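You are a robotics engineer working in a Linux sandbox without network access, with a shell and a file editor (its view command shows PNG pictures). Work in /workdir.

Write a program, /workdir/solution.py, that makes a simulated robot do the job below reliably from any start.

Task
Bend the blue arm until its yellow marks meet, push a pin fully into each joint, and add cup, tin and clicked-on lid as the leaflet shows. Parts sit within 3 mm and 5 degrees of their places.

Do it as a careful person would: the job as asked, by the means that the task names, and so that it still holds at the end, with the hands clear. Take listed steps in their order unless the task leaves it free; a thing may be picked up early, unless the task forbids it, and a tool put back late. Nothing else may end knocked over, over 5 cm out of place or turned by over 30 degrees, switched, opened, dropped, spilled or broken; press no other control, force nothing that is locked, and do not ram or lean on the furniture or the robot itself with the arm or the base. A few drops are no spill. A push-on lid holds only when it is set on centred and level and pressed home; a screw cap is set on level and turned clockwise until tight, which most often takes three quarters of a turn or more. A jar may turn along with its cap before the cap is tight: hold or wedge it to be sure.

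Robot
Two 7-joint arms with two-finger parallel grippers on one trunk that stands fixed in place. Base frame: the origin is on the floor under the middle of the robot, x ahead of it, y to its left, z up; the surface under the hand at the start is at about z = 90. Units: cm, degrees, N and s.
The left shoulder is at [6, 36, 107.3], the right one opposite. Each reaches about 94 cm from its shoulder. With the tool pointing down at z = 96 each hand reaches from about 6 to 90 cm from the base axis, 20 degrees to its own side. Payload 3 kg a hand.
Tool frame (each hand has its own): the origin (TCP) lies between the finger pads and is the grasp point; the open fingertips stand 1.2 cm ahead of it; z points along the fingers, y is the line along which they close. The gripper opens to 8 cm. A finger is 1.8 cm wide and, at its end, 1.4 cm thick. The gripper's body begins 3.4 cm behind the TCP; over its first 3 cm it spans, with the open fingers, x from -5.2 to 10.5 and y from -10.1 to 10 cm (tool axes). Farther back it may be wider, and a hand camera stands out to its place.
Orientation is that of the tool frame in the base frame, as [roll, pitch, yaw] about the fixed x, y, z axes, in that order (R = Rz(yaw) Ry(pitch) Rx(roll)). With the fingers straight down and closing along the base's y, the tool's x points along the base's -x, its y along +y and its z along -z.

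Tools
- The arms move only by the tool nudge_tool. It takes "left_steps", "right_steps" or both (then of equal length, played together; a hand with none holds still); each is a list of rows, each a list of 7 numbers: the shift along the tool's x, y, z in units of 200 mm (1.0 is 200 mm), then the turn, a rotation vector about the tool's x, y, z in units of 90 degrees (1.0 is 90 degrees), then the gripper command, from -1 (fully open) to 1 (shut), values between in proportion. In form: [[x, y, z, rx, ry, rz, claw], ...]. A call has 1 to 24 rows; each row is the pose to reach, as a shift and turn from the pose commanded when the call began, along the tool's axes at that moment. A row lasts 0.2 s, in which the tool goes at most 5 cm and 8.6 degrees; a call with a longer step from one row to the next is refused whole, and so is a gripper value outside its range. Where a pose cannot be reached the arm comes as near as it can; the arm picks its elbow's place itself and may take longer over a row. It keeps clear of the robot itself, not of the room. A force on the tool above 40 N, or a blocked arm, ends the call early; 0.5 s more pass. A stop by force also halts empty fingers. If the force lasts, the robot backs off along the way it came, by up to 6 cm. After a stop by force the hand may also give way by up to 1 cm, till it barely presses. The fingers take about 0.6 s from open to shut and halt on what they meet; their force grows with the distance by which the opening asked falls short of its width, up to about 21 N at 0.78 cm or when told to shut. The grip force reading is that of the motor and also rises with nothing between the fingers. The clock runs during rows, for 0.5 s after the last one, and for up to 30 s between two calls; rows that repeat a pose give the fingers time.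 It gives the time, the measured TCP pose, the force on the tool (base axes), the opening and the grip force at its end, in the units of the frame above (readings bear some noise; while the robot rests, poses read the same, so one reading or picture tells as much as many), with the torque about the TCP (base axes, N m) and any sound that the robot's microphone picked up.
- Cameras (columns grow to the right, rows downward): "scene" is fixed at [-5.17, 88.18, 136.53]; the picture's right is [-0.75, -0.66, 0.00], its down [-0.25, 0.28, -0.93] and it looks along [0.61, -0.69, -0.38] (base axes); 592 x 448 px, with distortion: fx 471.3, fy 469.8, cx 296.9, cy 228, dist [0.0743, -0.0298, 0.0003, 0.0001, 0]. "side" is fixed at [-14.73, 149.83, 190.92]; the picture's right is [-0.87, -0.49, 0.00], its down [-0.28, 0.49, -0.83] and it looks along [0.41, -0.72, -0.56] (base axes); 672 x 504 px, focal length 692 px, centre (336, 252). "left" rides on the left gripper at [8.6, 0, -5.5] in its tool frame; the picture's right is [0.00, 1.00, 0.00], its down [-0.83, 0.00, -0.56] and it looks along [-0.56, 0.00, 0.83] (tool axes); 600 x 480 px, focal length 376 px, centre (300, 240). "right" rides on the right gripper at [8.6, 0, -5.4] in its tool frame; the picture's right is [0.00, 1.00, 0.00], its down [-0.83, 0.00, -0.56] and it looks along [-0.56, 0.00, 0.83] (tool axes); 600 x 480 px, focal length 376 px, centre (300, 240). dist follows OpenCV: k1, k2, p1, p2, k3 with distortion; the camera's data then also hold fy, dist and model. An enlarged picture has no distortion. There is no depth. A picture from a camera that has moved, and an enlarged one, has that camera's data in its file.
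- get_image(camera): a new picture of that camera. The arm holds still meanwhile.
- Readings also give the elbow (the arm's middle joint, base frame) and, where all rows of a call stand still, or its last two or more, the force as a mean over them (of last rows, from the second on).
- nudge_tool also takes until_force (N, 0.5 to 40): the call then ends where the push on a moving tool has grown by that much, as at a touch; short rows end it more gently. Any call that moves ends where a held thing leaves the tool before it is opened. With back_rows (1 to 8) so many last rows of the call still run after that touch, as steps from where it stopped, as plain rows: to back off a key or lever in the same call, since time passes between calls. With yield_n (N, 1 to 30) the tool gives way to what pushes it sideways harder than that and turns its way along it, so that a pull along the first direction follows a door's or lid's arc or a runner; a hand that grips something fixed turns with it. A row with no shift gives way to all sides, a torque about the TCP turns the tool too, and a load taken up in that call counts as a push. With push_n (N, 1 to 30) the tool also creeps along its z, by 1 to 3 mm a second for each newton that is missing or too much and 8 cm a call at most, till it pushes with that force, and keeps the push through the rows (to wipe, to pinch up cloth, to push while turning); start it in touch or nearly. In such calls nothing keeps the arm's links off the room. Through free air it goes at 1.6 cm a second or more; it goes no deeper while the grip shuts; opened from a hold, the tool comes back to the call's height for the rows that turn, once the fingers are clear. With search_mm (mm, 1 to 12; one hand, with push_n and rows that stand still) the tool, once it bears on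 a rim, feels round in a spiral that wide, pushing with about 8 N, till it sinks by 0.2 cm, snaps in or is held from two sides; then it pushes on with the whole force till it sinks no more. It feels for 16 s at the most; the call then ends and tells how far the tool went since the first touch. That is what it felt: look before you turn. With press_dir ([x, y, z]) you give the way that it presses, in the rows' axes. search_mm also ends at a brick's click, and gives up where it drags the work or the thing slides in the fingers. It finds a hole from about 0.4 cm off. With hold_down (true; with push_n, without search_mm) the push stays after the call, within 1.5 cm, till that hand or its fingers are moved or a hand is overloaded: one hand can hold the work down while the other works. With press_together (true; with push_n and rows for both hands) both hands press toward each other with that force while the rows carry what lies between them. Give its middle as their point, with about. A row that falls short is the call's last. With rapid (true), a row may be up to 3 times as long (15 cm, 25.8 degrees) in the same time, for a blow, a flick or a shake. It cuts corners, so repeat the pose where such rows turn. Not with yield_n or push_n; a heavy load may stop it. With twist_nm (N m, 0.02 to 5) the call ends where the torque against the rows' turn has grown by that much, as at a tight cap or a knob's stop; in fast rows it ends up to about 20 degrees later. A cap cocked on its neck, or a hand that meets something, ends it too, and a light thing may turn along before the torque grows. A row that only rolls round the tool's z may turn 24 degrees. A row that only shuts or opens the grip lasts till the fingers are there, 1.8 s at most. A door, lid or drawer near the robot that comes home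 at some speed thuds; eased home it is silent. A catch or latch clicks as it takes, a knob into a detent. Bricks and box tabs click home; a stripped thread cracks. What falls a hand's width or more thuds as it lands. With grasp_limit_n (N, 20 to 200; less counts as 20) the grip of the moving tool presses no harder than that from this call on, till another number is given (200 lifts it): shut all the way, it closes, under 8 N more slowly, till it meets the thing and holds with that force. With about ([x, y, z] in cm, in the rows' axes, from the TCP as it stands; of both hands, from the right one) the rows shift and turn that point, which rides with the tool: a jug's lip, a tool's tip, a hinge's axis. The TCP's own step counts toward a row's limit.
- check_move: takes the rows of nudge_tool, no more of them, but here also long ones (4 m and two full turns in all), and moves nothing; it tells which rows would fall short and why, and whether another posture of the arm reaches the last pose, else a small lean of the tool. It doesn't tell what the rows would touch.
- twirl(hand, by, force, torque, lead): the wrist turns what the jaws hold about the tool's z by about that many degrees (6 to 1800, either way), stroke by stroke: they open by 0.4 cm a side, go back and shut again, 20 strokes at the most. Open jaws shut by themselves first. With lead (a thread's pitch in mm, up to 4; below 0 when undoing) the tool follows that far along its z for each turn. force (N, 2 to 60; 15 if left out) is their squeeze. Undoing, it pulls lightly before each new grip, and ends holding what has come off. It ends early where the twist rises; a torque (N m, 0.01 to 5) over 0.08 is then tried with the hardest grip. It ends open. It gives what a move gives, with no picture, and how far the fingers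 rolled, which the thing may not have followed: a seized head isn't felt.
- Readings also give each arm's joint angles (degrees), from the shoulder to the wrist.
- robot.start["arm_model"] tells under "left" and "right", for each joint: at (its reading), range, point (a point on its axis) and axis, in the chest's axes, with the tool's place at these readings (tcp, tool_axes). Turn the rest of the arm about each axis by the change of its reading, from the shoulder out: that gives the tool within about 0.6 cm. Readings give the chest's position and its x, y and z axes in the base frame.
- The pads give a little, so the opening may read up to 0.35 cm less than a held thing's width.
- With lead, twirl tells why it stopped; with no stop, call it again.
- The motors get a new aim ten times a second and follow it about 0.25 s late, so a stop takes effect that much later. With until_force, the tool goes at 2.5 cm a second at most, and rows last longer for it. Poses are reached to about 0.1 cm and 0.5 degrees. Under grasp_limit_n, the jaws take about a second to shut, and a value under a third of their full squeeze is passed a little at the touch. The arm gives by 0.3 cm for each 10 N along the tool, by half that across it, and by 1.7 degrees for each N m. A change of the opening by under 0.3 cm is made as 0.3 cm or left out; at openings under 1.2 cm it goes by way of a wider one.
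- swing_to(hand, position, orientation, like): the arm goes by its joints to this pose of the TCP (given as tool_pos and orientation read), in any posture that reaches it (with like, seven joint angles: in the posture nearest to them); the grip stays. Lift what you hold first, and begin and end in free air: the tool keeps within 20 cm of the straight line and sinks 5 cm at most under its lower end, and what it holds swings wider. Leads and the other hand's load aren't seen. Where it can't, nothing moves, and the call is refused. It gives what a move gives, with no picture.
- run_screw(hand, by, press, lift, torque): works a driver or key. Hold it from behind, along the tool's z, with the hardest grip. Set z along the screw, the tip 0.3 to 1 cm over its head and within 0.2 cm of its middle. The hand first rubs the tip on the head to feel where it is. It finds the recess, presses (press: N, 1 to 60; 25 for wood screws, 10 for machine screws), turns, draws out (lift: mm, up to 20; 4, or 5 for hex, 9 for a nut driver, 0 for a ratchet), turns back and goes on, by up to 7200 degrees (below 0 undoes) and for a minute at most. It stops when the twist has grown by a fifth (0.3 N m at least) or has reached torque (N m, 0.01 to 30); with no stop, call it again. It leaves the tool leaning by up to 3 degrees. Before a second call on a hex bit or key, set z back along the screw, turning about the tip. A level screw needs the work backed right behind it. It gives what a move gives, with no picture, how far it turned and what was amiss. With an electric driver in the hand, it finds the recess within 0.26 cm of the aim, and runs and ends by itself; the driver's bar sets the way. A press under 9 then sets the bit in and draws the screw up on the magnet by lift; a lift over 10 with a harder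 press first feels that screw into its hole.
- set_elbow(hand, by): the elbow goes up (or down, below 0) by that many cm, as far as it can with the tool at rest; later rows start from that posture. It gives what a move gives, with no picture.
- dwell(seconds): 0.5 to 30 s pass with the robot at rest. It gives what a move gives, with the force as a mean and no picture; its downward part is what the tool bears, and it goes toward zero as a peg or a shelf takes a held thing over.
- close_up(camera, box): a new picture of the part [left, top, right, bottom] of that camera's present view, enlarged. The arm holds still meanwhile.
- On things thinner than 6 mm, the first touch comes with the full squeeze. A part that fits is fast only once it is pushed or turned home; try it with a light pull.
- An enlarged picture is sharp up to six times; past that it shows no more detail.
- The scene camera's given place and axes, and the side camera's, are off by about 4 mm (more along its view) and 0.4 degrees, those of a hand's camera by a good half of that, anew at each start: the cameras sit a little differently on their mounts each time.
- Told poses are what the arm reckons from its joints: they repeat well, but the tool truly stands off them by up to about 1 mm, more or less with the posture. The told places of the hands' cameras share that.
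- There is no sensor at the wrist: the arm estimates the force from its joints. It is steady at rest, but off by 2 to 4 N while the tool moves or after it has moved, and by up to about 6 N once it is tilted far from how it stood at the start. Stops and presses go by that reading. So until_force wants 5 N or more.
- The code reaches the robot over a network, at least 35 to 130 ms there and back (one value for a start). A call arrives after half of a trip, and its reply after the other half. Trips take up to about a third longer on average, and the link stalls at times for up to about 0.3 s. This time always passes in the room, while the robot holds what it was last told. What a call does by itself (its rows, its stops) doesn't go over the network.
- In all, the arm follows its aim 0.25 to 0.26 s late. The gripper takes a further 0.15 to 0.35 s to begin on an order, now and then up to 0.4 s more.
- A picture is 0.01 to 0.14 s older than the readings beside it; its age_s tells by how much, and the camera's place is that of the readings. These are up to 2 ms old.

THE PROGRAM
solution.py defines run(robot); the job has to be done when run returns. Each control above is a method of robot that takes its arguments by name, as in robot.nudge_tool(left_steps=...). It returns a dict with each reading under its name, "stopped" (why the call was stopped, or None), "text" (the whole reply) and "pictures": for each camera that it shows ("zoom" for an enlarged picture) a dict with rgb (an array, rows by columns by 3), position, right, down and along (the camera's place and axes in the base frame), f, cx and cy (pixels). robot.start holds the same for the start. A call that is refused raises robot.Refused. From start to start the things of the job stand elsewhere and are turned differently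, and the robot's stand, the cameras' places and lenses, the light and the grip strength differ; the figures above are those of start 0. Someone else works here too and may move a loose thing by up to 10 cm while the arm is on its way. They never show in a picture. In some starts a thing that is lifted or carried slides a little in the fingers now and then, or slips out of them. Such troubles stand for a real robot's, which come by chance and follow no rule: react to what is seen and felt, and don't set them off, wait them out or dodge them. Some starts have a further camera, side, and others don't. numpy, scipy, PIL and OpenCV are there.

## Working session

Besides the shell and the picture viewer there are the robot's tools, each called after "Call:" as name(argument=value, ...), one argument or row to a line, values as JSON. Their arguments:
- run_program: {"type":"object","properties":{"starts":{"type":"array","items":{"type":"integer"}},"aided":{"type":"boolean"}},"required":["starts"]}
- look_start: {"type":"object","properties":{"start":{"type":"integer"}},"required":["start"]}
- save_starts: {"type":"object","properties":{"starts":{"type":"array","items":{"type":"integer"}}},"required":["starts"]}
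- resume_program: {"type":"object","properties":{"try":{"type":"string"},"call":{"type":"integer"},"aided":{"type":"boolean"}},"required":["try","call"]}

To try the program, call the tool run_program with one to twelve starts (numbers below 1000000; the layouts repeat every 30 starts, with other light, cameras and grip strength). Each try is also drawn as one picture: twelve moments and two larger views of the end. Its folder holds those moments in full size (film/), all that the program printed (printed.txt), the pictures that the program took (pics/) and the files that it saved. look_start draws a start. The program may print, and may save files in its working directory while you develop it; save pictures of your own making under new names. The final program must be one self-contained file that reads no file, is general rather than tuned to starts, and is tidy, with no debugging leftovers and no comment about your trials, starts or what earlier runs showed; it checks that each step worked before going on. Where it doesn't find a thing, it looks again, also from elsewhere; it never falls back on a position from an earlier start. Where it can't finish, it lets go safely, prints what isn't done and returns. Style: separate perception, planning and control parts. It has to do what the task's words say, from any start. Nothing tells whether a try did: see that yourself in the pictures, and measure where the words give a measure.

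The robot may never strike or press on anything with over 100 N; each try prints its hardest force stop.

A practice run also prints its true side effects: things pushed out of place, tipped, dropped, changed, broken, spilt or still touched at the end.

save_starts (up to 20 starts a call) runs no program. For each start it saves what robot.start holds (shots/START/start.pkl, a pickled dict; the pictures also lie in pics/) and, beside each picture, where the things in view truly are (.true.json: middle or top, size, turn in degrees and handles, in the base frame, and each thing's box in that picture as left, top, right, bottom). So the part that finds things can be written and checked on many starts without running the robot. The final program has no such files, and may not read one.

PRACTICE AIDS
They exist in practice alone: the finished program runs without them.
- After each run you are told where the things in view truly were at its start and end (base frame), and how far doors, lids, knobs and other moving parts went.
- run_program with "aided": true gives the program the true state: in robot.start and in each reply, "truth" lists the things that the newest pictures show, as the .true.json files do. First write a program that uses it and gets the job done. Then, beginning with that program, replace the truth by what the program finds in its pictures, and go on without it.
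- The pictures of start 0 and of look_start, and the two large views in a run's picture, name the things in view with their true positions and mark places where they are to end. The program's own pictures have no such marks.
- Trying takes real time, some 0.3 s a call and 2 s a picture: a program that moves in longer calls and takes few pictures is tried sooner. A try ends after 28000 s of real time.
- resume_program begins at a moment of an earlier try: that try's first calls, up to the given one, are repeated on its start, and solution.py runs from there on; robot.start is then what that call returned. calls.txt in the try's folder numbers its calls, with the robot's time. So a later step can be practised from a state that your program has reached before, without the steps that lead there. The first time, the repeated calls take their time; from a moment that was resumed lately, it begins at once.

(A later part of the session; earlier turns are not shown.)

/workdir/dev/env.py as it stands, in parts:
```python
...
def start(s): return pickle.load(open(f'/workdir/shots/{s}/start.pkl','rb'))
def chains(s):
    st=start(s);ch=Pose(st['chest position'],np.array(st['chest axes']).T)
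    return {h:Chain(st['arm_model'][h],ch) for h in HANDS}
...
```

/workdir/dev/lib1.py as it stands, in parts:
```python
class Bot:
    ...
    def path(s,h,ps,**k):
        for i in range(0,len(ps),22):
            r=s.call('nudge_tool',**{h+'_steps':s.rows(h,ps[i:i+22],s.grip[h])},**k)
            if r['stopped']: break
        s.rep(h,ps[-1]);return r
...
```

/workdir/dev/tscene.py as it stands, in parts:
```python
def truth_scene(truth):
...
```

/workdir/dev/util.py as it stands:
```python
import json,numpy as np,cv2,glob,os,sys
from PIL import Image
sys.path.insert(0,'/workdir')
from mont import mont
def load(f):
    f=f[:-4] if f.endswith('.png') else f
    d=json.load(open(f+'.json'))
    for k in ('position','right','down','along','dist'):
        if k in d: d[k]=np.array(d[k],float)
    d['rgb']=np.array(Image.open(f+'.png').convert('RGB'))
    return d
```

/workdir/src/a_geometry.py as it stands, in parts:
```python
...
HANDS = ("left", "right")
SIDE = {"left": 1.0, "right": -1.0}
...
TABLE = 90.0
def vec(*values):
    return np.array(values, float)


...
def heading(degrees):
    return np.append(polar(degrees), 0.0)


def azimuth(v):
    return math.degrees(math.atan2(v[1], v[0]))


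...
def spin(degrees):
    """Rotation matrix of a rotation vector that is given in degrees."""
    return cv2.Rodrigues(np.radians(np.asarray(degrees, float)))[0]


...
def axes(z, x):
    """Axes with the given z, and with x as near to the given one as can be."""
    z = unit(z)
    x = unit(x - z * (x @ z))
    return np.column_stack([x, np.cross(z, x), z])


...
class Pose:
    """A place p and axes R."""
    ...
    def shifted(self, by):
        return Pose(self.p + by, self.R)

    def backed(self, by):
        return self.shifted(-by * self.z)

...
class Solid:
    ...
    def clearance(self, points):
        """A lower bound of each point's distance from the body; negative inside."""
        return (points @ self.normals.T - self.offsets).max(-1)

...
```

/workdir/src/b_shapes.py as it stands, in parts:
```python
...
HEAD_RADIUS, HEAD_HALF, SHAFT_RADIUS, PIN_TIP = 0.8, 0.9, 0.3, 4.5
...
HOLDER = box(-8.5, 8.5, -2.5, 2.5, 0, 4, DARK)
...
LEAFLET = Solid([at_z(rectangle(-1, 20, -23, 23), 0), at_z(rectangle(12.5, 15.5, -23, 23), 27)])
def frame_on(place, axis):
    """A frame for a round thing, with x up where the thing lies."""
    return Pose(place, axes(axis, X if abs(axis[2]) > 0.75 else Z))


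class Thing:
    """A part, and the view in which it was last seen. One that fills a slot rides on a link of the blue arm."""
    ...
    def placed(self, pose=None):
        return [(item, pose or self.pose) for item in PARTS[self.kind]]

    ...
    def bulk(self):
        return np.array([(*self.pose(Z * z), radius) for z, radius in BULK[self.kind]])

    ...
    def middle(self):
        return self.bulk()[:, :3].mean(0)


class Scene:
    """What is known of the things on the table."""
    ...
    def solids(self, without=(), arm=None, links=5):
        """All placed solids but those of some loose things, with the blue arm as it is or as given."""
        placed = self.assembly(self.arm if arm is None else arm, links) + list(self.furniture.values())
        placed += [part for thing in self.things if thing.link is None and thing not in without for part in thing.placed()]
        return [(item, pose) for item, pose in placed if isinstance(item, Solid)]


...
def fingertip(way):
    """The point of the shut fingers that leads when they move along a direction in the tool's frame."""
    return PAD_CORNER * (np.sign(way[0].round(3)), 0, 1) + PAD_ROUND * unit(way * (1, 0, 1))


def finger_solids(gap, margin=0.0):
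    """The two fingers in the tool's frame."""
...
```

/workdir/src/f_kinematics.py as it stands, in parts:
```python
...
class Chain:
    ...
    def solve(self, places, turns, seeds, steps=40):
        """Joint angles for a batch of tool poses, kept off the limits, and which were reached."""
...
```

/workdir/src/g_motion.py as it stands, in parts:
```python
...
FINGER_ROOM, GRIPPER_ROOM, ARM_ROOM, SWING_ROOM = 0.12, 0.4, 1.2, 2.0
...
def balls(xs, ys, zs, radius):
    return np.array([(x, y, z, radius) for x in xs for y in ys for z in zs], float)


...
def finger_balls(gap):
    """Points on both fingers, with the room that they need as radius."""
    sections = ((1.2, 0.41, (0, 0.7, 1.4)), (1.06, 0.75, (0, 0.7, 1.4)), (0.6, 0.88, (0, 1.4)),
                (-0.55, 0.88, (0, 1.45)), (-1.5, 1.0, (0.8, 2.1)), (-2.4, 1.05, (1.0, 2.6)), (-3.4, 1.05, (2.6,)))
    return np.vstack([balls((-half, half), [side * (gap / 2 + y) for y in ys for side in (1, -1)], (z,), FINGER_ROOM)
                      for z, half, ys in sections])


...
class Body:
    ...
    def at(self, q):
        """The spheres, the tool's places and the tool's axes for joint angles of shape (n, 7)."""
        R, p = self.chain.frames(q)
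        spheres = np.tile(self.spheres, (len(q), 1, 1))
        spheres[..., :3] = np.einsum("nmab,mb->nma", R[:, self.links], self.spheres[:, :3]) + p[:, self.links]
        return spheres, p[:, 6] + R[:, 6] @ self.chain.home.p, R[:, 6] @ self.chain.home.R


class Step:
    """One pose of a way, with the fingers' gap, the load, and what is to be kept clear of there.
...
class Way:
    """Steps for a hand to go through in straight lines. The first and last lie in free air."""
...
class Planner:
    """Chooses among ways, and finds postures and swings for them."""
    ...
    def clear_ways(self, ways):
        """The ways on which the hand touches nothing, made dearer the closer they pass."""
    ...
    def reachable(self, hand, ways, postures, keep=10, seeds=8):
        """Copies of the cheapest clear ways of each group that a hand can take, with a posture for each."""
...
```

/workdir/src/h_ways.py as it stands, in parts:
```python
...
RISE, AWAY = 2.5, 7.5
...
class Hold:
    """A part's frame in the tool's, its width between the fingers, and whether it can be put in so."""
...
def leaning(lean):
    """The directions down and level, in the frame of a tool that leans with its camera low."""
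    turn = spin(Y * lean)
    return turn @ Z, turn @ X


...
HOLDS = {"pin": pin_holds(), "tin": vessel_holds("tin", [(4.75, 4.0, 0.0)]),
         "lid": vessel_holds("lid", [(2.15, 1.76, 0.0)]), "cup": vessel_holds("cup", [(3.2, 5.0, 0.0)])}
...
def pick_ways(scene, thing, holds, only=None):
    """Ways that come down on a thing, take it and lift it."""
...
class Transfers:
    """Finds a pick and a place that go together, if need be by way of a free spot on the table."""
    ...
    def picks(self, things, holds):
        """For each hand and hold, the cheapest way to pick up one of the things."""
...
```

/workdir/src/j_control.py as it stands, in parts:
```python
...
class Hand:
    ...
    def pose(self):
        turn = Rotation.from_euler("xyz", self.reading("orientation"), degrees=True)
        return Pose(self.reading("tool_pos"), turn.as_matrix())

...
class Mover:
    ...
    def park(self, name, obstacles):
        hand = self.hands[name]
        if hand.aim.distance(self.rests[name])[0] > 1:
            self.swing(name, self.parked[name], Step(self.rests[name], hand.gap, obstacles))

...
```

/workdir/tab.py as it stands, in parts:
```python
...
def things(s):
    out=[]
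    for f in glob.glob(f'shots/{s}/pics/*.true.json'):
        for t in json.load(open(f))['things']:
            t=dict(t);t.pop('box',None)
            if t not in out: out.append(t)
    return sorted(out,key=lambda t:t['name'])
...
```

View /tmp/m.png

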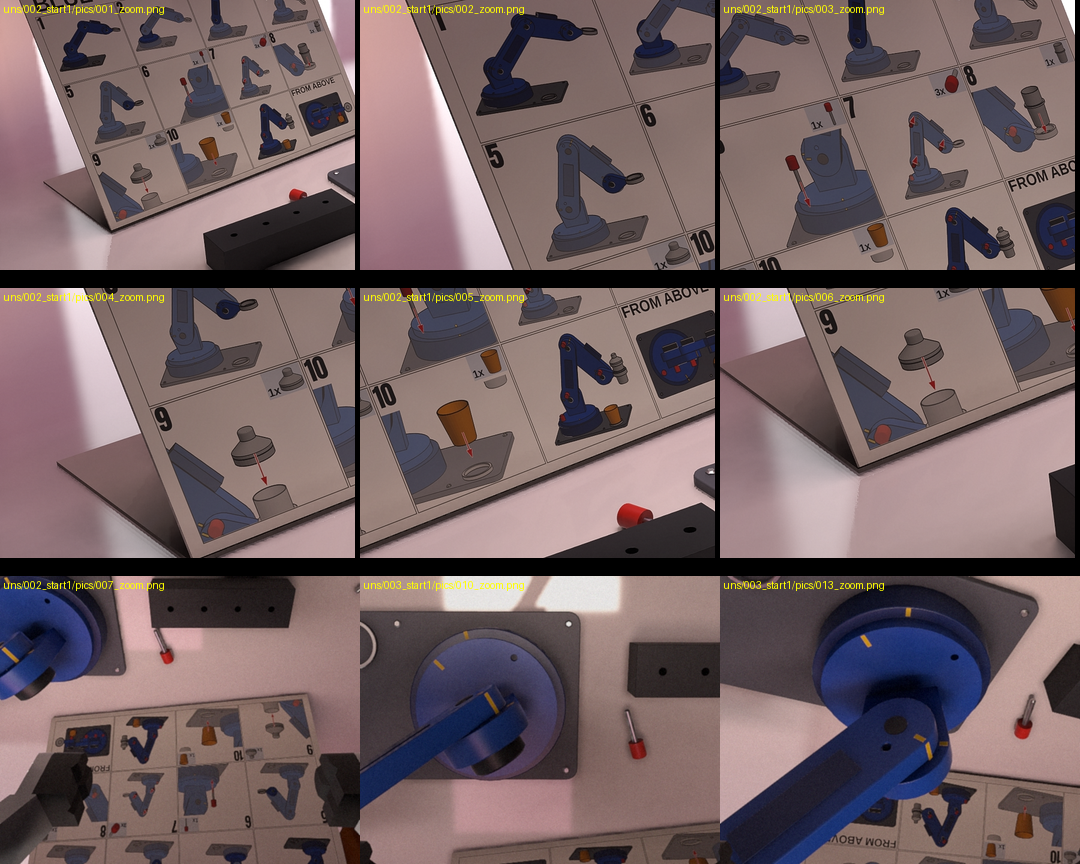

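```bash
cd /workdir && ls -l --time-style=full-iso runs/021_start1 | head; ls -ld --time-style=full-iso runs/010_* runs/012_* runs/011_* runs/017*; ls runs/021_start1/pics | wc -l; head -30 runs/021_start1/calls.txt | cut -c1-150; python3 - <<'E'
import re,collections
L=open('/workdir/runs/021_start1/calls.txt').read().splitlines()
print(L[-3:])
E
nproc; free -g
```

```text
total 1352
-rw-r--r-- 1 agent agent    9146 1970-01-01 00:00:00.000000000 +0000 calls.txt
drwxr-xr-x 2 agent agent    4096 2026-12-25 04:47:20.736497058 +0000 film
-rw-r--r-- 1 agent agent 1215032 1970-01-01 00:00:00.000000000 +0000 film.png
-rw-r--r-- 1 agent agent   19566 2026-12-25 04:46:37.200497058 +0000 log.txt
drwxr-xr-x 2 agent agent   12288 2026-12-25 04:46:36.195178375 +0000 pics
-rw-r--r-- 1 agent agent      40 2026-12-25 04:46:41.048497058 +0000 printed.txt
-rw-r--r-- 1 agent agent  108261 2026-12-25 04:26:37.314165446 +0000 solution.py
drwxr-xr-x 4 agent agent 4096 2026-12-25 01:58:28.076497058 +0000 runs/010_start0
drwxr-xr-x 4 agent agent 4096 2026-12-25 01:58:19.832497058 +0000 runs/010_start1
drwxr-xr-x 4 agent agent 4096 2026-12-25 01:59:13.840497058 +0000 runs/010_start10
drwxr-xr-x 4 agent agent 4096 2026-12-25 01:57:23.308497058 +0000 runs/010_start11
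drwxr-xr-x 4 agent agent 4096 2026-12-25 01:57:28.344497058 +0000 runs/010_start2
drwxr-xr-x 4 agent agent 4096 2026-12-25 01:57:25.068497058 +0000 runs/010_start3
drwxr-xr-x 4 agent agent 4096 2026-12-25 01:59:18.732497058 +0000 runs/010_start4
drwxr-xr-x 4 agent agent 4096 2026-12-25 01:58:16.560497058 +0000 runs/010_start5
drwxr-xr-x 4 agent agent 4096 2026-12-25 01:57:20.840497058 +0000 runs/010_start6
drwxr-xr-x 4 agent agent 4096 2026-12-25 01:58:20.720497058 +0000 runs/010_start7
drwxr-xr-x 4 agent agent 4096 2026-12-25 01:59:13.636497058 +0000 runs/010_start8
drwxr-xr-x 4 agent agent 4096 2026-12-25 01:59:05.468497058 +0000 runs/010_start9
drwxr-xr-x 4 agent agent 4096 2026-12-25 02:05:55.220497058 +0000 runs/011_start0
drwxr-xr-x 4 agent agent 4096 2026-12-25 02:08:14.728497058 +0000 runs/012_start1
drwxr-xr-x 4 agent agent 4096 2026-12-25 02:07:42.040497058 +0000 runs/012_start10
drwxr-xr-x 4 agent agent 4096 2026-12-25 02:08:15.404497058 +0000 runs/012_start11
drwxr-xr-x 4 agent agent 4096 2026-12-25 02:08:15.964497058 +0000 runs/012_start2
drwxr-xr-x 4 agent agent 4096 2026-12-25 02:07:38.232497058 +0000 runs/012_start3
drwxr-xr-x 4 agent agent 4096 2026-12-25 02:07:34.736497058 +0000 runs/012_start4
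drwxr-xr-x 4 agent agent 4096 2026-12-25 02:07:04.856497058 +0000 runs/012_start5
drwxr-xr-x 4 agent agent 4096 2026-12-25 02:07:33.636497058 +0000 runs/012_start6
drwxr-xr-x 4 agent agent 4096 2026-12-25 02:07:09.136497058 +0000 runs/012_start7
drwxr-xr-x 4 agent agent 4096 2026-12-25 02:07:01.032497058 +0000 runs/012_start8
drwxr-xr-x 4 agent agent 4096 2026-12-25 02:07:02.400497058 +0000 runs/012_start9
drwxr-xr-x 4 agent agent 4096 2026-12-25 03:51:51.764497058 +0000 runs/017_start1
254
1 1.3 s nudge_tool
2 3.0 s nudge_tool
3 4.9 s swing_to
4 7.2 s swing_to
5 7.3 s get_image
6 9.1 s swing_to
7 9.2 s get_image
8 11.7 s swing_to
9 11.8 s get_image
10 14.2 s swing_to
11 16.9 s swing_to
12 17.1 s get_image
13 20.0 s swing_to
14 20.1 s get_image
15 22.5 s swing_to
16 22.6 s get_image
17 55.2 s swing_to
18 55.3 s get_image
19 57.8 s nudge_tool
20 59.4 s nudge_tool
21 62.1 s nudge_tool
22 63.9 s nudge_tool
23 67.4 s nudge_tool
24 69.0 s nudge_tool
25 70.7 s nudge_tool
26 73.6 s swing_to
27 76.1 s swing_to
28 76.2 s get_image
29 80.1 s swing_to
30 82.8 s swing_to
['417 828.7 s nudge_tool', '418 828.8 s get_image', '419 833.1 s swing_to']
2
               total        used        free      shared  buff/cache   available
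Mem:               3           0           3           0           0           3
Swap:              0           0           0
```

```bash
cd /workdir && cat tab.py dev/tscene.py dev/env.py; python3 - <<'E'
import sys
sys.path.insert(0,'/workdir')
from tab import things
for s in range(12):
    T=things(str(s))
    print(s, ' | '.join(f"{t['name'].split()[-1][:4]} {t['centre'][0]:.0f},{t['centre'][1]:.0f}"+(f",{t['yaw']:.0f}" if t['name'].split()[-1] in('pin','holder','leaflet') else '') for t in (T if isinstance(T,list) else T.values()) if t['name'].split()[-1] not in('arm','forearm','wrist')))
E
```

```text
import json,glob,sys,pickle,os
def things(s):
    out=[]
    for f in glob.glob(f'shots/{s}/pics/*.true.json'):
        for t in json.load(open(f))['things']:
            t=dict(t);t.pop('box',None)
            if t not in out: out.append(t)
    return sorted(out,key=lambda t:t['name'])
if __name__=='__main__':
  for s in sys.argv[1:]:
    st=pickle.load(open(f'shots/{s}/start.pkl','rb'))
    print('==',s,list(st['pictures']),st['left_tool_pos'],st['right_tool_pos'],st['chest position'],'scene',st['pictures']['scene']['position'])
    for t in things(s):
        if 'pivot' in t: print('  ',t['name'],t['pivot'],t['axis'],t['now'],t['shut_open'])
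        else: print('  ',t['name'],t['centre'],t['yaw'],t['tilt'],t['size'] if s=='0' or 'pin' not in t['name'] else '')
def truth_scene(truth):
    sc=Scene();T={}
    for t in truth:
        n=t['name'];c=np.array(t['centre'],float)
        T[n]=t
        if 'pin holder' in n: sc.furniture['holder']=(HOLDER,Pose(c-2*Z,spin(Z*t['yaw'])))
        elif 'leaflet' in n:
            R=spin(Z*(t['yaw']+90));sc.furniture['leaflet']=(LEAFLET,Pose(vec(c[0],c[1],90)-R@X*9.6,R))
        elif 'locking pin' in n:
            u=heading(t['yaw']+90);sc.things.append(Thing('pin',frame_on(c-1.8*u,u)))
        else:
            for k in ('tin','lid','cup'):
                if n.endswith(k): sc.things.append(Thing(k,frame_on(vec(c[0],c[1],90),Z)))
    p=T['blue turret']['pivot']
    sc.arm=vec(p[0],p[1],90,0,*[T['blue '+k]['now'] for k in ('turret','upper arm','forearm','wrist')])
    return sc
from util import *
import pickle
for f in sorted(glob.glob('/workdir/src/*.py')): exec(compile(open(f).read(),f,'exec'))
def start(s): return pickle.load(open(f'/workdir/shots/{s}/start.pkl','rb'))
def chains(s):
    st=start(s);ch=Pose(st['chest position'],np.array(st['chest axes']).T)
    return {h:Chain(st['arm_model'][h],ch) for h in HANDS}
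CAMR=np.column_stack([[0,1,0],unit([-0.8265,0,-0.5629]),unit([-0.5629,0,0.8265])])
def mkview(f,hand='right',gap=8):
    d=load(f);v=View(d,hand,None,gap);v.tool=v.told@Pose((8.6,0,-5.45),CAMR).inverse();v.name=f;return v
def draw(e,agree=None,k=1):
    im=np.clip(255*(e.view.rgb/255)**0.7,0,255).astype(np.uint8);im=cv2.resize(im,None,fx=k,fy=k,interpolation=cv2.INTER_CUBIC)
    for i,p in enumerate(e.pixels):
        c=(0,255,0) if agree is not None and agree[i] else (255,0,0)
        cv2.circle(im,tuple(int(round(a*16)) for a in (p+.5)*k-.5),12,c,-1,cv2.LINE_AA,4)
    return Image.fromarray(im)
0 turr 59,19 | leaf 80,41,-98 | hold 55,41,-90 | pin 48,56,44 | pin 64,44,178 | pin 59,34,0 | pin 50,-5,-49 | cup 45,-31 | lid 56,-19 | tin 47,-14
1 turr 64,9 | leaf 88,26,-83 | hold 60,31,-90 | pin 49,34,-120 | pin 67,23,108 | pin 46,44,107 | pin 57,50,-131 | cup 58,-44 | lid 63,-25 | tin 50,-27
2 turr 64,9 | leaf 94,32,-85 | hold 60,31,-90 | pin 42,11,-165 | pin 47,9,32 | pin 54,41,-165 | pin 47,24,177 | cup 48,-40 | lid 58,-23 | tin 49,-21
3 turr 64,4 | leaf 91,31,-88 | hold 60,26,-90 | pin 74,29,-174 | pin 49,18,79 | pin 44,10,156 | pin 46,-17,-25 | cup 57,-36 | lid 48,-38 | tin 69,-27
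4 turr 64,24 | hold 60,46,-90 | pin 53,47,-70 | pin 71,37,-102 | pin 40,28,35 | pin 74,43,89 | cup 55,-15 | lid 70,-26 | tin 72,-9
5 turr 59,-1 | leaf 88,14,-84 | hold 55,21,-90 | pin 71,11,107 | pin 52,8,163 | pin 42,-4,35 | pin 70,20,55 | cup 57,-40 | lid 66,-39 | tin 66,-30
6 turr 64,-1 | leaf 90,21,-82 | hold 60,21,-90 | pin 44,1,-57 | pin 38,17,137 | pin 74,-0,167 | pin 46,-10,42 | cup 50,-33 | lid 72,-37 | tin 68,-49
7 turr 64,4 | leaf 83,28,-81 | hold 62,26,-81 | pin 47,6,-21 | pin 62,16,80 | pin 60,41,69 | pin 42,32,-53 | cup 67,-41 | lid 71,-32 | tin 60,-26
8 turr 59,14 | leaf 81,43,-90 | hold 55,36,-90 | pin 57,56,39 | pin 65,36,18 | pin 37,18,9 | pin 42,8,134 | cup 60,-19 | lid 51,-28 | tin 68,-26
9 turr 59,19 | leaf 79,45,-89 | hold 55,41,-90 | pin 62,36,135 | pin 45,48,-35 | pin 39,19,-130 | pin 44,39,-139 | cup 47,-9 | lid 46,-24 | tin 66,-14
10 turr 59,-1 | leaf 85,20,-76 | hold 55,21,-90 | pin 49,19,46 | pin 62,16,77 | pin 62,36,92 | pin 41,10,-11 | cup 56,-58 | lid 34,-34 | tin 64,-34
11 turr 59,4 | leaf 87,20,-86 | hold 55,26,-90 | pin 35,20,131 | pin 46,26,-39 | pin 61,33,-153 | pin 54,40,44 | cup 56,-25 | lid 38,-38 | tin 62,-40
```

```bash
cd /workdir/dev && python3 - <<'E'
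from env import *
os.chdir('/workdir')
from tab import things
exec(open('/workdir/dev/tscene.py').read())
for s in range(12):
    T=things(str(s));sc=truth_scene(T)
    out=[]
    for t,th in zip([t for t in T if t['name'].endswith(('pin','tin','lid','cup'))],sc.things):
        out.append(f"{th.kind} z{t['centre'][2]:.1f} t{t['tilt']:.0f} c{clearance(th.bulk(),sc.solids([th]),12.0):.1f}")
    print(s,' | '.join(out))
E
cd /workdir/dev; (timeout 560 python3 tplan.py 0 2 3 > /tmp/tp_a.txt 2>&1 &) ; timeout 560 python3 tplan.py 4 5 6 > /tmp/tp_b.txt 2>&1; sleep 20; grep -v "^    " /tmp/tp_a.txt /tmp/tp_b.txt -h | cut -c1-60 | paste -sd' ' | sed 's/== /\n== /g'
```

```text
0 pin z90.8 t90 c3.6 | pin z90.8 t90 c4.3 | pin z90.8 t90 c1.0 | pin z90.8 t90 c3.6 | cup z92.6 t0 c4.8 | lid z91.7 t0 c5.2 | tin z93.5 t0 c1.7
1 pin z90.8 t90 c5.7 | pin z90.8 t90 c1.6 | pin z90.8 t90 c6.7 | pin z90.8 t90 c7.5 | cup z92.6 t0 c12.0 | lid z91.7 t0 c8.1 | tin z93.5 t0 c3.1
2 pin z90.8 t90 c3.3 | pin z90.8 t90 c3.3 | pin z90.8 t90 c2.7 | pin z90.8 t90 c7.9 | cup z92.6 t0 c7.8 | lid z91.7 t0 c4.2 | tin z93.5 t0 c1.3
3 pin z90.8 t90 c6.0 | pin z90.8 t90 c5.9 | pin z90.8 t90 c5.7 | pin z90.8 t90 c7.2 | cup z92.6 t0 c1.0 | lid z91.7 t0 c4.2 | tin z93.5 t0 c5.7
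4 pin z90.8 t90 c1.8 | pin z90.8 t90 c4.3 | pin z90.8 t90 c12.0 | pin z90.8 t90 c4.3 | cup z92.6 t0 c5.8 | lid z91.7 t0 c12.0 | tin z93.5 t0 c5.2
5 pin z90.8 t90 c3.3 | pin z91.1 t97 c-0.1 | pin z90.8 t90 c5.1 | pin z90.8 t90 c3.9 | cup z92.6 t0 c1.4 | lid z91.7 t0 c3.9 | tin z93.5 t0 c1.1
6 pin z90.8 t90 c6.5 | pin z90.8 t90 c12.0 | pin z90.8 t90 c0.7 | pin z90.8 t90 c6.0 | cup z92.6 t0 c12.0 | lid z91.7 t0 c8.0 | tin z93.5 t0 c3.1
7 pin z90.8 t90 c6.6 | pin z90.8 t90 c0.1 | pin z90.8 t90 c4.5 | pin z90.8 t90 c12.0 | cup z92.6 t0 c1.6 | lid z91.7 t0 c5.5 | tin z93.5 t0 c2.8
8 pin z90.8 t90 c9.0 | pin z90.8 t90 c3.3 | pin z90.8 t90 c6.9 | pin z90.8 t90 c5.5 | cup z92.6 t0 c2.4 | lid z91.7 t0 c7.1 | tin z93.5 t0 c4.8
9 pin z90.8 t90 c2.3 | pin z90.8 t90 c4.0 | pin z90.8 t90 c8.3 | pin z90.8 t90 c3.8 | cup z92.6 t0 c4.1 | lid z91.7 t0 c10.9 | tin z93.5 t0 c5.1
10 pin z90.8 t90 c1.2 | pin z90.8 t90 c2.1 | pin z90.8 t90 c4.7 | pin z90.8 t90 c8.2 | cup z92.6 t0 c12.0 | lid z91.7 t0 c12.0 | tin z93.5 t0 c5.6
11 pin z90.8 t90 c6.6 | pin z90.8 t90 c4.4 | pin z90.8 t90 c1.8 | pin z90.8 t90 c3.6 | cup z92.6 t0 c8.3 | lid z91.7 t0 c12.0 | tin z93.5 t0 c11.3

== start 0 [58.5 18.5]  bend 0 54 24 1.1s  bend 1 27 24 0.7s  bend 2 27 12 0.7s  bend 3 19 22 0.6s   pin 2.2s [49. -6. 91.]   pin 1.7s [49. 54. 91.]   pin 11.2s [64. 46. 91.]   pin 2.6s [35. 13. 91.]   pin 1.3s NONE!!!!!!   tin 2.7s [ 47. -14.  90.]   lid 3.0s [ 56. -19.  90.]  rebend 1 19 19   rebend 2 7 12   rebend 3 3 2    cup 1.5s [ 45. -31.  90.] 
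== start 2 [63.5  8.5]  bend 0 54 24 1.0s  bend 1 27 24 0.5s  bend 2 27 14 0.3s  bend 3 23 22 0.3s   pin 1.4s [53. 43. 91.]   pin 1.3s [41. 13. 91.]   pin 2.4s [47. 26. 91.]   pin 8.4s [48.  8. 91.]   pin 1.2s [42.  7. 91.]   tin 2.5s [ 49. -21.  90.]   lid 1.9s [ 58. -23.  90.]  rebend 1 19 19   rebend 2 7 7   rebend 3 3 2    cup 1.3s [ 48. -40.  90.] 
== start 3 [63.5  3.5]  bend 0 54 26 1.2s  bend 1 27 23 0.8s  bend 2 27 20 0.6s  bend 3 10 10 0.4s   pin 2.1s [45. 11. 91.]   pin 1.5s [ 45. -19.  91.]   pin 2.0s [50. 18. 91.]   pin 11.7s [74. 30. 91.]   pin 1.5s [46. 31. 91.]   tin 2.5s [ 69. -27.  90.]   lid 2.5s [ 48. -38.  90.]  rebend 1 19 19   rebend 2 7 7   rebend 3 1 1    cup 1.4s [ 57. -36.  90.] 
== start 4 [63.5 23.5]  bend 0 54 22 0.9s  bend 1 27 24 0.4s  bend 2 27 4 0.5s  bend 3 18 24 0.5s   pin 2.9s [51. 46. 91.]   pin 1.7s [41. 27. 91.]   pin 2.1s [76. 43. 91.]   pin 6.8s [69. 38. 91.]   pin 0.9s [41. 21. 91.]   tin 2.2s [72. -9. 90.]   lid 2.7s [ 70. -26.  90.]  rebend 1 19 19   rebend 2 7 12   rebend 3 2 2    cup 0.8s [ 55. -15.  90.] 
== start 5 [58.5 -1.5]  bend 0 54 67 1.2s  bend 1 27 23 0.8s  bend 2 27 23 0.6s  bend 3 14 14 0.4s   pin 9.6s [73. 11. 91.]   pin 1.9s [40. 11. 91.]   pin 1.3s [53.  9. 91.]   pin 8.6s [72. 19. 91.]   pin 2.5s [37. 18. 91.]   pin 10.0s [43. -6. 91.]   pin 1.3s [39. 10. 91.]   tin 1.9s [ 66. -30.  90.]   lid 2.8s [ 66. -39.  90.]  rebend 1 19 19   rebend 2 7 7   rebend 3 1 1    cup 1.1s [ 57. -40.  90.] 
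== start 6 [63.5 -1.5]  bend 0 54 39 1.1s  bend 1 27 23 0.7s  bend 2 27 22 0.5s  bend 3 25 24 0.6s   pin 2.4s [39. 18. 91.]   pin 1.6s [42.  0. 91.]   pin 2.0s [ 47. -12.  91.]   pin 1.3s NONE!!!!!!   tin 3.1s [ 68. -49.  90.]   lid 3.0s [ 72. -37.  90.]  rebend 1 19 19   rebend 2 7 7   rebend 3 3 3    cup 1.1s [ 50. -33.  90.]
```

```bash
cd /workdir/dev && cat > gen.py <<'E'
from env import *
import time
os.chdir('/workdir')
def layout(rng,pins=4,vessels=True):
    sc=Scene();b=vec(rng.choice([58.5,63.5]),rng.choice([-1.5,3.5,8.5,13.5,18.5,23.5]),90)
    sc.arm=vec(*b,0,30,30,-60,45)
    sc.furniture['holder']=(HOLDER,Pose(b+vec(-3.5,22.5,0),spin(Z*90)))
    R=spin(Z*rng.uniform(-9,14));c=b+vec(rng.uniform(19,31),rng.uniform(15,30),0)
    sc.furniture['leaflet']=(LEAFLET,Pose(c-R@X*9.6,R))
    for k in ('tin','lid','cup') if vessels else ():
        while True:
            p=b+vec(rng.uniform(-25,10),rng.uniform(-58,-28),0)
            if p[1]>-59 and all(np.linalg.norm(p-t.pose.p)>8 for t in sc.things): break
        sc.things.append(Thing(k,frame_on(p,Z)))
    for i in range(pins): sc.things.append(rpin(rng,sc))
    return sc
def rpin(rng,sc,xr=(-26,12),yr=(-24,42)):
    while True:
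        u=heading(rng.uniform(0,360));c=sc.arm[:3]+vec(rng.uniform(*xr),rng.uniform(*yr),0.8)
        t=Thing('pin',frame_on(c-1.8*u,u))
        if clearance(t.bulk(),sc.solids())>0 and all(np.linalg.norm(c-o.middle)>5 for o in sc.things): return t
def setup(s='1'):
    pl=Planner(start(s));D=np.diag([-1.,1,-1]);park={}
    for h in HANDS:
        c=pl.chains[h];P=Pose((34,52*SIDE[h],130),D);park[h]=c.solve(P.p[None],P.R[None],c.at[None],40)[0][0]
    return pl,(lambda h:park)
E
cat > tpick.py <<'E'
from gen import *
pl,post=setup();rng=np.random.default_rng(int(sys.argv[1]));bad=[];n=int(sys.argv[2]);t0=time.time()
for i in range(n):
    sc=layout(rng,0,False);sc.arm[4:]=0;t=rpin(rng,sc);sc.things.append(t)
    tr=Transfers(pl,sc,post)
    if clearance(t.bulk(),sc.solids([t]),9.0)>8.9: continue
    ok=tr.picks([t],HOLDS['pin'])
    if not ok:
        bad.append(sc);print('BAD',i,sc.arm[:2],(t.pose(Z*1.8)-sc.arm[:3])[:2].round(1),round(azimuth(t.pose.z)),'clr %.1f'%clearance(t.bulk(),sc.solids([t])),len(pl.clear_ways(pick_ways(sc,t,HOLDS['pin']))),flush=True)
print(len(bad),'of',n,time.time()-t0)
E
(timeout 560 python3 tpick.py 1 200 > /tmp/a.txt 2>&1 &) ; timeout 560 python3 tpick.py 2 200 > /tmp/b.txt 2>&1; sleep 15; cat /tmp/a.txt /tmp/b.txt
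```

```text
BAD 13 [58.5 13.5] [11.9 -7.9] 71 clr 1.8 8
BAD 32 [58.5  8.5] [ -2.6 -21.9] -133 clr 2.0 0
BAD 49 [58.5  8.5] [ 1.2 12.7] 47 clr 1.3 0
BAD 59 [63.5  8.5] [-9.9 11.3] 50 clr 1.8 0
BAD 62 [58.5 18.5] [ 1.3 13.9] -117 clr 1.3 0
BAD 87 [58.5 18.5] [-10.8   5.7] -71 clr 0.6 0
BAD 108 [63.5 23.5] [12.  38.9] -41 clr 0.8 0
BAD 161 [63.5 13.5] [  1.9 -23.7] 59 clr 3.8 0
BAD 171 [58.5 13.5] [  1.8 -20.2] 26 clr 1.3 0
BAD 174 [58.5  8.5] [-10.6   0.5] -63 clr 0.2 0
BAD 175 [63.5 -1.5] [11.9 -7.1] -174 clr 0.6 12
BAD 181 [63.5 -1.5] [ -1.  -20.5] 26 clr 1.6 0
BAD 186 [63.5 13.5] [ 1.5 20.5] 132 clr 0.5 0
BAD 188 [63.5  3.5] [  0.1 -23.5] -100 clr 3.1 0
14 of 200 101.53850507736206
BAD 25 [58.5  8.5] [11.  -1.2] 102 clr 1.6 0
BAD 36 [58.5 -1.5] [ 1.7 15.9] 141 clr 0.4 0
BAD 43 [58.5  8.5] [ 2.4 34.1] -114 clr 2.0 0
BAD 89 [63.5 23.5] [ 0.4 24.6] -108 clr 0.2 0
BAD 97 [63.5 18.5] [ 4.9 11.1] 149 clr 0.2 0
BAD 121 [63.5 18.5] [ 0.5 28.1] 79 clr 0.2 0
BAD 155 [58.5 18.5] [ -3.5 -20.4] -64 clr 0.2 0
BAD 189 [58.5 13.5] [-7.5 10.4] 27 clr 0.2 0
BAD 192 [63.5 -1.5] [ 8.6 13.7] 136 clr 1.6 0
9 of 200 94.78640794754028
```

```bash
cd /workdir/dev && cat > hardset.py <<'E'
from gen import *
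pl,post=setup();out=[]
for seed in range(int(sys.argv[1]),int(sys.argv[2])):
    rng=np.random.default_rng(seed)
    sc=layout(rng,0,False);sc.arm[4:]=0;t=rpin(rng,sc);sc.things.append(t)
    r=t.middle-sc.arm[:3]
    if r[0]<-15 or (r[0]<-9 and r[1]>36): continue
    tr=Transfers(pl,sc,post)
    if not tr.picks([t],[h for h in HOLDS['pin'] if h.cost<0.2]) and not tr.picks([t],HOLDS['pin']): print(seed,flush=True)
E
(timeout 570 python3 hardset.py 0 700 > /tmp/a.txt 2>&1 &) ; timeout 570 python3 hardset.py 700 1400 > /tmp/b.txt 2>&1; sleep 10; cat /tmp/a.txt /tmp/b.txt > hard.txt; wc -l hard.txt; paste -sd' ' hard.txt
```

```text
86 hard.txt
21 82 97 104 120 158 164 170 194 200 203 216 233 272 274 280 285 287 294 309 394 420 426 435 436 462 468 478 501 519 521 546 568 569 570 579 610 611 623 628 672 678 694 697 728 730 740 751 781 788 789 800 809 815 848 856 857 889 895 900 910 918 934 976 984 990 1027 1029 1031 1110 1211 1217 1218 1220 1232 1237 1242 1255 1284 1286 1340 1349 1357 1382 1387 1398
```

```bash
cd /workdir/dev && cat > th.py <<'E'
from gen import *
pl,post=setup()
def case(seed):
    rng=np.random.default_rng(seed)
    sc=layout(rng,0,False);sc.arm[4:]=0;t=rpin(rng,sc);sc.things.append(t);return sc,t
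SEEDS=[int(x) for x in open('/workdir/dev/hard.txt')]
E
cat > th1.py <<'E'
from th import *
def holds(leans,extra,skew=0,tilt=0,depth=0.57):
    out=[]
    for lean in leans:
        down, level = leaning(lean)
        line = fingertip(down) - depth * down + level * np.linspace(-2, 2, 161)[:, None]
        spot = line[finger_solids(0)[0].clearance(line + 0.5 * Y) < 0].mean(0)
        for sign in (1, -1):
            for axis, place, width, cost in ((sign * level, 0.0, 1.6, 0.0), (sign * level, 2.9, 0.6, 0.6),(sign * Y, 1.8, 5.4, 0.8)):
                for sk in {skew,-skew}:
                  for tl in {tilt,-tilt}:
                    R=spin(down*sk)@spin(level*tl)
                    h=Hold("pin", Pose(spot - place * R@axis, R@axes(axis, -down)), width,cost,False);h.opening=width+extra+abs(sk)*0.02;out.append(h)
    return out
L=(-45,-30,-15,0,15,30)
V={'lean':holds((-75,-60,45),1.8),'narrow':holds(L,1.0),'high':holds(L,1.8,depth=0.3),'skew':holds(L,1.2,25),'tilt':holds(L,1.0,0,8,0.2)}
tot=collections.Counter()
for s in SEEDS[int(sys.argv[1])::2]:
    sc,t=case(s);tr=Transfers(pl,sc,post);ok=[k for k,h in V.items() if tr.picks([t],h)]
    print(s,(t.pose(Z*1.8)-sc.arm[:3])[:2].round(0),round(azimuth(t.pose.z)),'%.1f'%clearance(t.bulk(),sc.solids([t])),' '.join(ok),flush=True);tot.update(ok);tot['any']+=bool(ok)
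print(tot)
E
(timeout 570 python3 th1.py 0 > /tmp/a.txt 2>&1 &) ; timeout 570 python3 th1.py 1 > /tmp/b.txt 2>&1; sleep 10; cat /tmp/a.txt /tmp/b.txt
```

```text
21 [11.  4.] -133 0.8 skew tilt
97 [  2. -22.] 65 1.8 tilt
120 [-5. 12.] -152 0.3 skew
164 [11. 11.] 63 0.8 
194 [10.  4.] 110 0.1 
203 [ 7. 17.] 114 1.0 skew
233 [  2. -23.] 54 3.3 tilt
274 [ -1. -21.] -155 1.6 
285 [-9. 14.] -51 1.4 narrow high skew tilt
294 [  2. -22.] -3 3.4 
394 [-8. 25.] 63 0.9 skew tilt
426 [ 4. 13.] -178 1.9 tilt
436 [11. -2.] -18 0.1 
468 [ -0. -23.] -178 4.0 
501 [ 12. -19.] -50 1.3 skew tilt
521 [ -0. -21.] -60 1.0 
568 [ 6. 26.] 154 1.5 high skew
570 [  2. -23.] 28 3.6 
610 [ -0. -21.] -103 0.2 
623 [ 10. -12.] 67 0.2 
672 [12. -4.] 125 1.6 
694 [  1. -23.] -153 3.4 
728 [ 11. -19.] 78 2.4 skew
740 [10.  1.] -89 0.5 
781 [10. 22.] 68 0.2 
789 [ -3. -19.] 1 0.2 
809 [ 6. 11.] 15 0.1 tilt
848 [  1. -20.] 16 1.9 
857 [  5. -21.] -124 1.0 skew
895 [  3. -20.] 63 0.1 
910 [ 5. 18.] -56 1.9 skew
934 [ -3. -23.] 112 3.2 high skew tilt
984 [12. 35.] 126 0.5 skew
1027 [12. -0.] -34 0.6 
1031 [  1. -20.] 71 0.3 
1211 [ -1. -22.] 79 1.8 
1218 [ 2. 16.] 152 0.6 high skew tilt
1232 [ -6. -19.] 160 0.6 
1242 [ 6. 17.] 57 1.7 skew
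1284 [ -3. -20.] 157 0.9 
1340 [ -2. -21.] -81 0.1 
1357 [ 6. 11.] -42 0.4 high tilt
1387 [-11.   6.] 110 0.0 skew tilt
Counter({'any': 20, 'skew': 15, 'tilt': 12, 'high': 5, 'narrow': 1})
82 [ 10. -14.] 110 0.5 
104 [ 3. 25.] 135 1.5 high skew tilt
158 [11. -1.] -92 2.1 
170 [ 11. -22.] 67 4.0 high skew
200 [-5. 11.] -154 0.3 skew
216 [11. 12.] -119 1.2 skew
272 [10. -1.] 86 0.7 
280 [  2. -23.] 88 2.4 skew tilt
287 [10.  4.] -75 0.0 
309 [ 12. -10.] 109 2.1 tilt
420 [  3. -23.] -128 2.7 high
435 [ 8. 24.] 138 0.7 skew
462 [-8. 23.] 50 0.5 high skew tilt
478 [-8. 22.] -108 0.4 high skew
519 [10.  6.] 104 0.3 
546 [12. -5.] -105 1.6 
569 [ 1. 26.] 129 0.1 skew tilt
579 [ 3. 29.] -124 2.2 skew
611 [ -0. -19.] 166 0.5 
628 [  2. -22.] 173 3.8 skew tilt
678 [  8. -20.] 0 1.6 skew
697 [  1. -22.] -17 2.9 
730 [ 5. 13.] 53 1.7 skew
751 [  2. -22.] 64 1.7 tilt
788 [ 5. 14.] 163 3.3 narrow high skew tilt
800 [ 9. 11.] 27 0.3 skew
815 [ -4. -20.] -49 0.2 
856 [ 7. 12.] -85 0.2 
889 [-5. 12.] 142 0.6 skew
900 [-7. 29.] -85 0.3 high skew
918 [ 8. 12.] 85 0.2 skew tilt
976 [ -7. -20.] 115 0.4 high skew
990 [12. -6.] 148 0.6 
1029 [-7. 11.] 133 0.0 narrow skew tilt
1110 [ 10. -13.] -88 0.7 
1217 [ 9. 13.] -117 0.9 
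1220 [ 9. 15.] 122 0.2 
1237 [  4. -20.] -176 1.7 
1255 [ 3. 14.] -113 2.2 narrow high skew
1286 [  7. -19.] -175 0.6 skew tilt
1349 [ 10. -15.] 104 0.2 skew tilt
1382 [11. -1.] 25 0.1 
1398 [11. -6.] 48 0.1 
Counter({'any': 26, 'skew': 23, 'tilt': 12, 'high': 9, 'narrow': 3})
```

```bash
cd /workdir/dev && cat > th2.py <<'E'
from th import *
def shove_ways(scene, thing, shift):
    others = scene.solids([thing])
    own, moved = ([part for part in thing.placed(pose) if isinstance(part[0], Solid)] for pose in (thing.pose, thing.pose.shifted(shift)))
    path = axes(Z, shift)
    bulk = (thing.bulk()[:, :3] - thing.pose.p) @ path
    radii = thing.bulk()[:, 3]
    behind = (radii - bulk[:, 0])[np.abs(bulk[:, 1]) < radii + 1.2].max()
    ways = []
    for (gap, tilt), lean, yaw in itertools.product(((0, 0), (8, -12), (8, 12), (8, -30), (8, 30)), (-45, -25, 0, 25), range(0, 360, 30)):
        turn = spin(Z * yaw) @ spin(X * (180 + tilt)) @ spin(Y * -lean)
        points = finger_balls(gap)[:, :3] @ turn.T
        tip = points[points[:, 2] < points[:, 2].min() + 1.0]
        for height in (0.3, 0.95):
            place = vec(-behind - 0.5 - tip[:, 0].max(), -tip[:, 1].mean(), height - HEAD_RADIUS - tip[:, 2].min())
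            start = Pose(thing.pose.p, path) @ Pose(place, turn)
            end = start.shifted(shift + 0.5 * path[:, 0])
            steps = [Step(start.shifted(RISE * Z).backed(AWAY), gap, others + own, room=SWING_ROOM), Step(start.shifted(RISE * Z), gap, others + own)]
            steps += [Step(start, gap, others + own)] + [Step(start.shifted((end.p - start.p) * share), gap, others) for share in (0.33, 0.67, 1.0)]
            steps += [Step(end.shifted(RISE * Z), gap, others), Step(end.shifted(RISE * Z).backed(AWAY), gap, others + moved, room=SWING_ROOM)]
            ways.append(Way(steps, abs(tilt) / 30 + abs(lean) / 60 + height, (gap,tilt,lean,yaw,height)))
    return ways
def shifts(scene, thing):
    others = scene.solids([thing]); out=[]
    for turn, length in itertools.product(range(0, 360, 20), (4, 7, 11)):
        shift = length * heading(turn + azimuth(thing.pose.z))
        passed = thing.bulk() + np.linspace(0.1, 1, 10)[:, None, None] * np.append(shift, 0)
        if clearance(passed, others).min() > min(0.3, clearance(thing.bulk(), others) - 0.1):
            column = balls([thing.middle[0] + shift[0]], [thing.middle[1] + shift[1]], TABLE + vec(1, 7, 14, 21), 0)
            out.append((0.05*length+0.15*shift[0]-clearance(column[:, None], others, 12.0).clip(0,(4,12,12,12)).sum()/2, shift))
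    return [s for _,s in sorted(out,key=lambda x:x[0])]
def cheapest(batches):
    ways=[w for b in batches for w in pl.clear_ways(b)]
    return min([w for h in HANDS for w in pl.reachable(h,ways,post(h),24,6)],key=lambda w:w.cost,default=None)
tot=collections.Counter()
for s in SEEDS[int(sys.argv[1])::2]:
    sc,t=case(s);tr=Transfers(pl,sc,post);t0=time.time();txt=f"{s} {(t.pose(Z*1.8)-sc.arm[:3])[:2].round(0)} {round(azimuth(t.pose.z))}";ok=False
    for k in range(3):
        S=shifts(sc,t);w=None
        for n,sh in enumerate(S):
            w=cheapest([shove_ways(sc,t,sh)])
            if w: break
        if not w: txt+=f' none of {len(S)}';break
        txt+=f' #{n} {sh[:2].round(0)} {w.choice}';t.pose=t.pose.shifted(sh)
        if tr.picks([t],HOLDS['pin']): ok=True;break
    tot[ok]+=1
    print(txt,'OK' if ok else 'FAIL','%.0fs'%(time.time()-t0),flush=True)
print(tot)
E
(timeout 570 python3 th2.py 0 > /tmp/a.txt 2>&1 &) ; timeout 570 python3 th2.py 1 > /tmp/b.txt 2>&1; sleep 5; cat /tmp/a.txt /tmp/b.txt
```

```text
21 [11.  4.] -133 #1 [0. 7.] (8, 30, 0, 60, 0.95) OK 2s
97 [  2. -22.] 65 #8 [11.  1.] (8, -12, 25, 300, 0.95) OK 5s
120 [-5. 12.] -152 #0 [-11.  -2.] (8, -12, 0, 60, 0.3) OK 2s
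164 [11. 11.] 63 #2 [-2. 11.] (8, -12, 0, 90, 0.3) OK 2s
194 [10.  4.] 110 none of 18 FAIL 8s
203 [ 7. 17.] 114 #3 [-1. -4.] (8, 12, -25, 120, 0.95) #0 [-0.  4.] (0, 0, 0, 90, 0.95) OK 3s
233 [  2. -23.] 54 #5 [-7. -9.] (8, -12, -45, 210, 0.95) OK 3s
274 [ -1. -21.] -155 none of 31 FAIL 12s
285 [-9. 14.] -51 #1 [-9.  6.] (8, -30, 0, 330, 0.3) OK 2s
294 [  2. -22.] -3 #35 [-4.  2.] (8, -12, -45, 270, 0.3) none of 31 FAIL 29s
394 [-8. 25.] 63 #1 [-10.   3.] (8, 30, -25, 120, 0.95) OK 2s
426 [ 4. 13.] -178 #0 [1. 4.] (8, 30, 0, 120, 0.95) OK 1s
436 [11. -2.] -18 none of 22 FAIL 10s
468 [ -0. -23.] -178 #0 [ -1. -11.] (8, -12, -45, 150, 0.95) OK 2s
501 [ 12. -19.] -50 #10 [7. 1.] (0, 0, -45, 90, 0.95) none of 51 FAIL 38s
521 [ -0. -21.] -60 none of 30 FAIL 12s
568 [ 6. 26.] 154 #0 [ 0. -4.] (8, 12, 0, 270, 0.95) #0 [ 0. -4.] (8, 12, 0, 270, 0.3) OK 2s
570 [  2. -23.] 28 #4 [ -4. -10.] (8, -12, -45, 180, 0.3) OK 3s
610 [ -0. -21.] -103 none of 27 FAIL 11s
623 [ 10. -12.] 67 #9 [7. 8.] (0, 0, -45, 60, 0.95) none of 47 FAIL 35s
672 [12. -4.] 125 none of 25 FAIL 13s
694 [  1. -23.] -153 #15 [-5. -5.] (8, -12, -45, 210, 0.95) OK 7s
728 [ 11. -19.] 78 #4 [ 5. -5.] (8, -12, -45, 150, 0.3) OK 4s
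740 [10.  1.] -89 none of 16 FAIL 5s
781 [10. 22.] 68 #4 [-3. 10.] (8, 12, -25, 270, 0.95) OK 2s
789 [ -3. -19.] 1 none of 28 FAIL 11s
809 [ 6. 11.] 15 #0 [-1.  7.] (8, 30, -25, 120, 0.95) OK 1s
848 [  1. -20.] 16 none of 32 FAIL 13s
857 [  5. -21.] -124 #2 [  1. -11.] (8, -12, -45, 210, 0.95) OK 2s
895 [  3. -20.] 63 none of 27 FAIL 11s
910 [ 5. 18.] -56 #0 [-0. -4.] (0, 0, 0, 270, 0.3) OK 1s
934 [ -3. -23.] 112 #1 [-9. -6.] (8, -12, -45, 150, 0.95) OK 2s
984 [12. 35.] 126 #0 [-7.  9.] (8, -12, -45, 240, 0.95) OK 2s
1027 [12. -0.] -34 none of 9 FAIL 3s
82 [ 10. -14.] 110 #13 [ 4. -1.] (0, 0, -45, 120, 0.95) none of 44 FAIL 43s
104 [ 3. 25.] 135 #2 [ 3. -6.] (0, 0, 0, 240, 0.95) OK 2s
158 [11. -1.] -92 #0 [ 4. -6.] (8, -30, 0, 30, 0.3) OK 2s
170 [ 11. -22.] 67 #0 [ -1. -11.] (0, 0, -45, 210, 0.3) OK 2s
200 [-5. 11.] -154 #0 [-11.   3.] (8, 30, -25, 150, 0.95) OK 1s
216 [11. 12.] -119 #0 [-4.  6.] (8, -30, -25, 270, 0.95) OK 1s
272 [10. -1.] 86 none of 23 FAIL 11s
280 [  2. -23.] 88 #3 [ 9. -6.] (8, -12, -45, 60, 0.3) OK 3s
287 [10.  4.] -75 none of 4 FAIL 1s
309 [ 12. -10.] 109 #16 [3. 3.] (8, -12, -45, 60, 0.3) OK 15s
420 [  3. -23.] -128 #3 [10. -5.] (8, -12, -45, 90, 0.3) OK 2s
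435 [ 8. 24.] 138 #0 [-2.  4.] (8, 30, 25, 60, 0.95) #0 [-2. 11.] (8, 12, 0, 90, 0.3) OK 2s
462 [-8. 23.] 50 #0 [-11.   2.] (8, 30, 0, 90, 0.3) OK 2s
478 [-8. 22.] -108 #24 [-0.  4.] (8, -12, 0, 0, 0.3) #21 [-0. 11.] (8, -12, 0, 0, 0.3) OK 13s
519 [10.  6.] 104 none of 3 FAIL 1s
546 [12. -5.] -105 none of 22 FAIL 8s
569 [ 1. 26.] 129 #0 [10.  5.] (8, 30, 0, 90, 0.3) OK 1s
579 [ 3. 29.] -124 #0 [-5. 10.] (8, -12, 0, 90, 0.3) OK 1s
611 [ -0. -19.] 166 none of 27 FAIL 12s
628 [  2. -22.] 173 #1 [  4. -10.] (8, -12, -45, 150, 0.95) OK 2s
678 [  8. -20.] 0 #0 [  2. -11.] (8, -12, -45, 210, 0.95) OK 1s
697 [  1. -22.] -17 none of 35 FAIL 13s
730 [ 5. 13.] 53 #0 [1. 4.] (8, -30, -25, 240, 0.95) #0 [-2.  4.] (0, 0, 0, 90, 0.3) #0 [ 2. -4.] (0, 0, 0, 240, 0.3) FAIL 3s
751 [  2. -22.] 64 #10 [-10.  -4.] (8, -30, 25, 90, 0.95) OK 5s
788 [ 5. 14.] 163 #0 [2. 4.] (8, -12, 0, 150, 0.3) OK 1s
800 [ 9. 11.] 27 #0 [-2.  7.] (8, -12, 0, 90, 0.95) OK 1s
815 [ -4. -20.] -49 #2 [-7. -9.] (8, 12, -45, 180, 0.95) OK 2s
856 [ 7. 12.] -85 #0 [-1.  7.] (0, 0, 0, 90, 0.95) OK 1s
889 [-5. 12.] 142 #0 [-10.   3.] (0, 0, 0, 330, 0.95) OK 2s
900 [-7. 29.] -85 #3 [-9. -6.] (8, 30, 0, 330, 0.3) OK 2s
918 [ 8. 12.] 85 #0 [ 1. 11.] (0, 0, 0, 90, 0.95) OK 1s
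976 [ -7. -20.] 115 #0 [-9. -6.] (8, 12, -45, 240, 0.3) OK 2s
990 [12. -6.] 148 none of 19 FAIL 7s
1029 [-7. 11.] 133 #0 [-11.   1.] (0, 0, 0, 330, 0.95) OK 2s
1110 [ 10. -13.] -88 #15 [1. 4.] (8, 30, 25, 270, 0.95) none of 20 FAIL 15s
1217 [ 9. 13.] -117 #0 [-2.  3.] (8, 30, 25, 60, 0.95) OK 1s
1220 [ 9. 15.] 122 #15 [ 1. -4.] (8, 30, 25, 270, 0.95) none of 11 FAIL 10s
1237 [  4. -20.] -176 #1 [  3. -11.] (8, -12, -45, 180, 0.95) OK 2s
1255 [ 3. 14.] -113 #0 [4. 2.] (8, 12, 0, 90, 0.3) OK 1s
1286 [  7. -19.] -175 #0 [  3. -11.] (8, -12, 25, 30, 0.95) OK 2s
1349 [ 10. -15.] 104 #3 [8. 8.] (0, 0, -45, 60, 0.95) #12 [2. 4.] (0, 0, -45, 30, 0.3) none of 41 FAIL 38s
1382 [11. -1.] 25 #0 [ 1. 11.] (8, 12, -25, 120, 0.3) OK 1s
1398 [11. -6.] 48 #17 [1. 4.] (0, 0, -45, 60, 0.95) none of 24 FAIL 21s
Counter({True: 30, False: 13})
```

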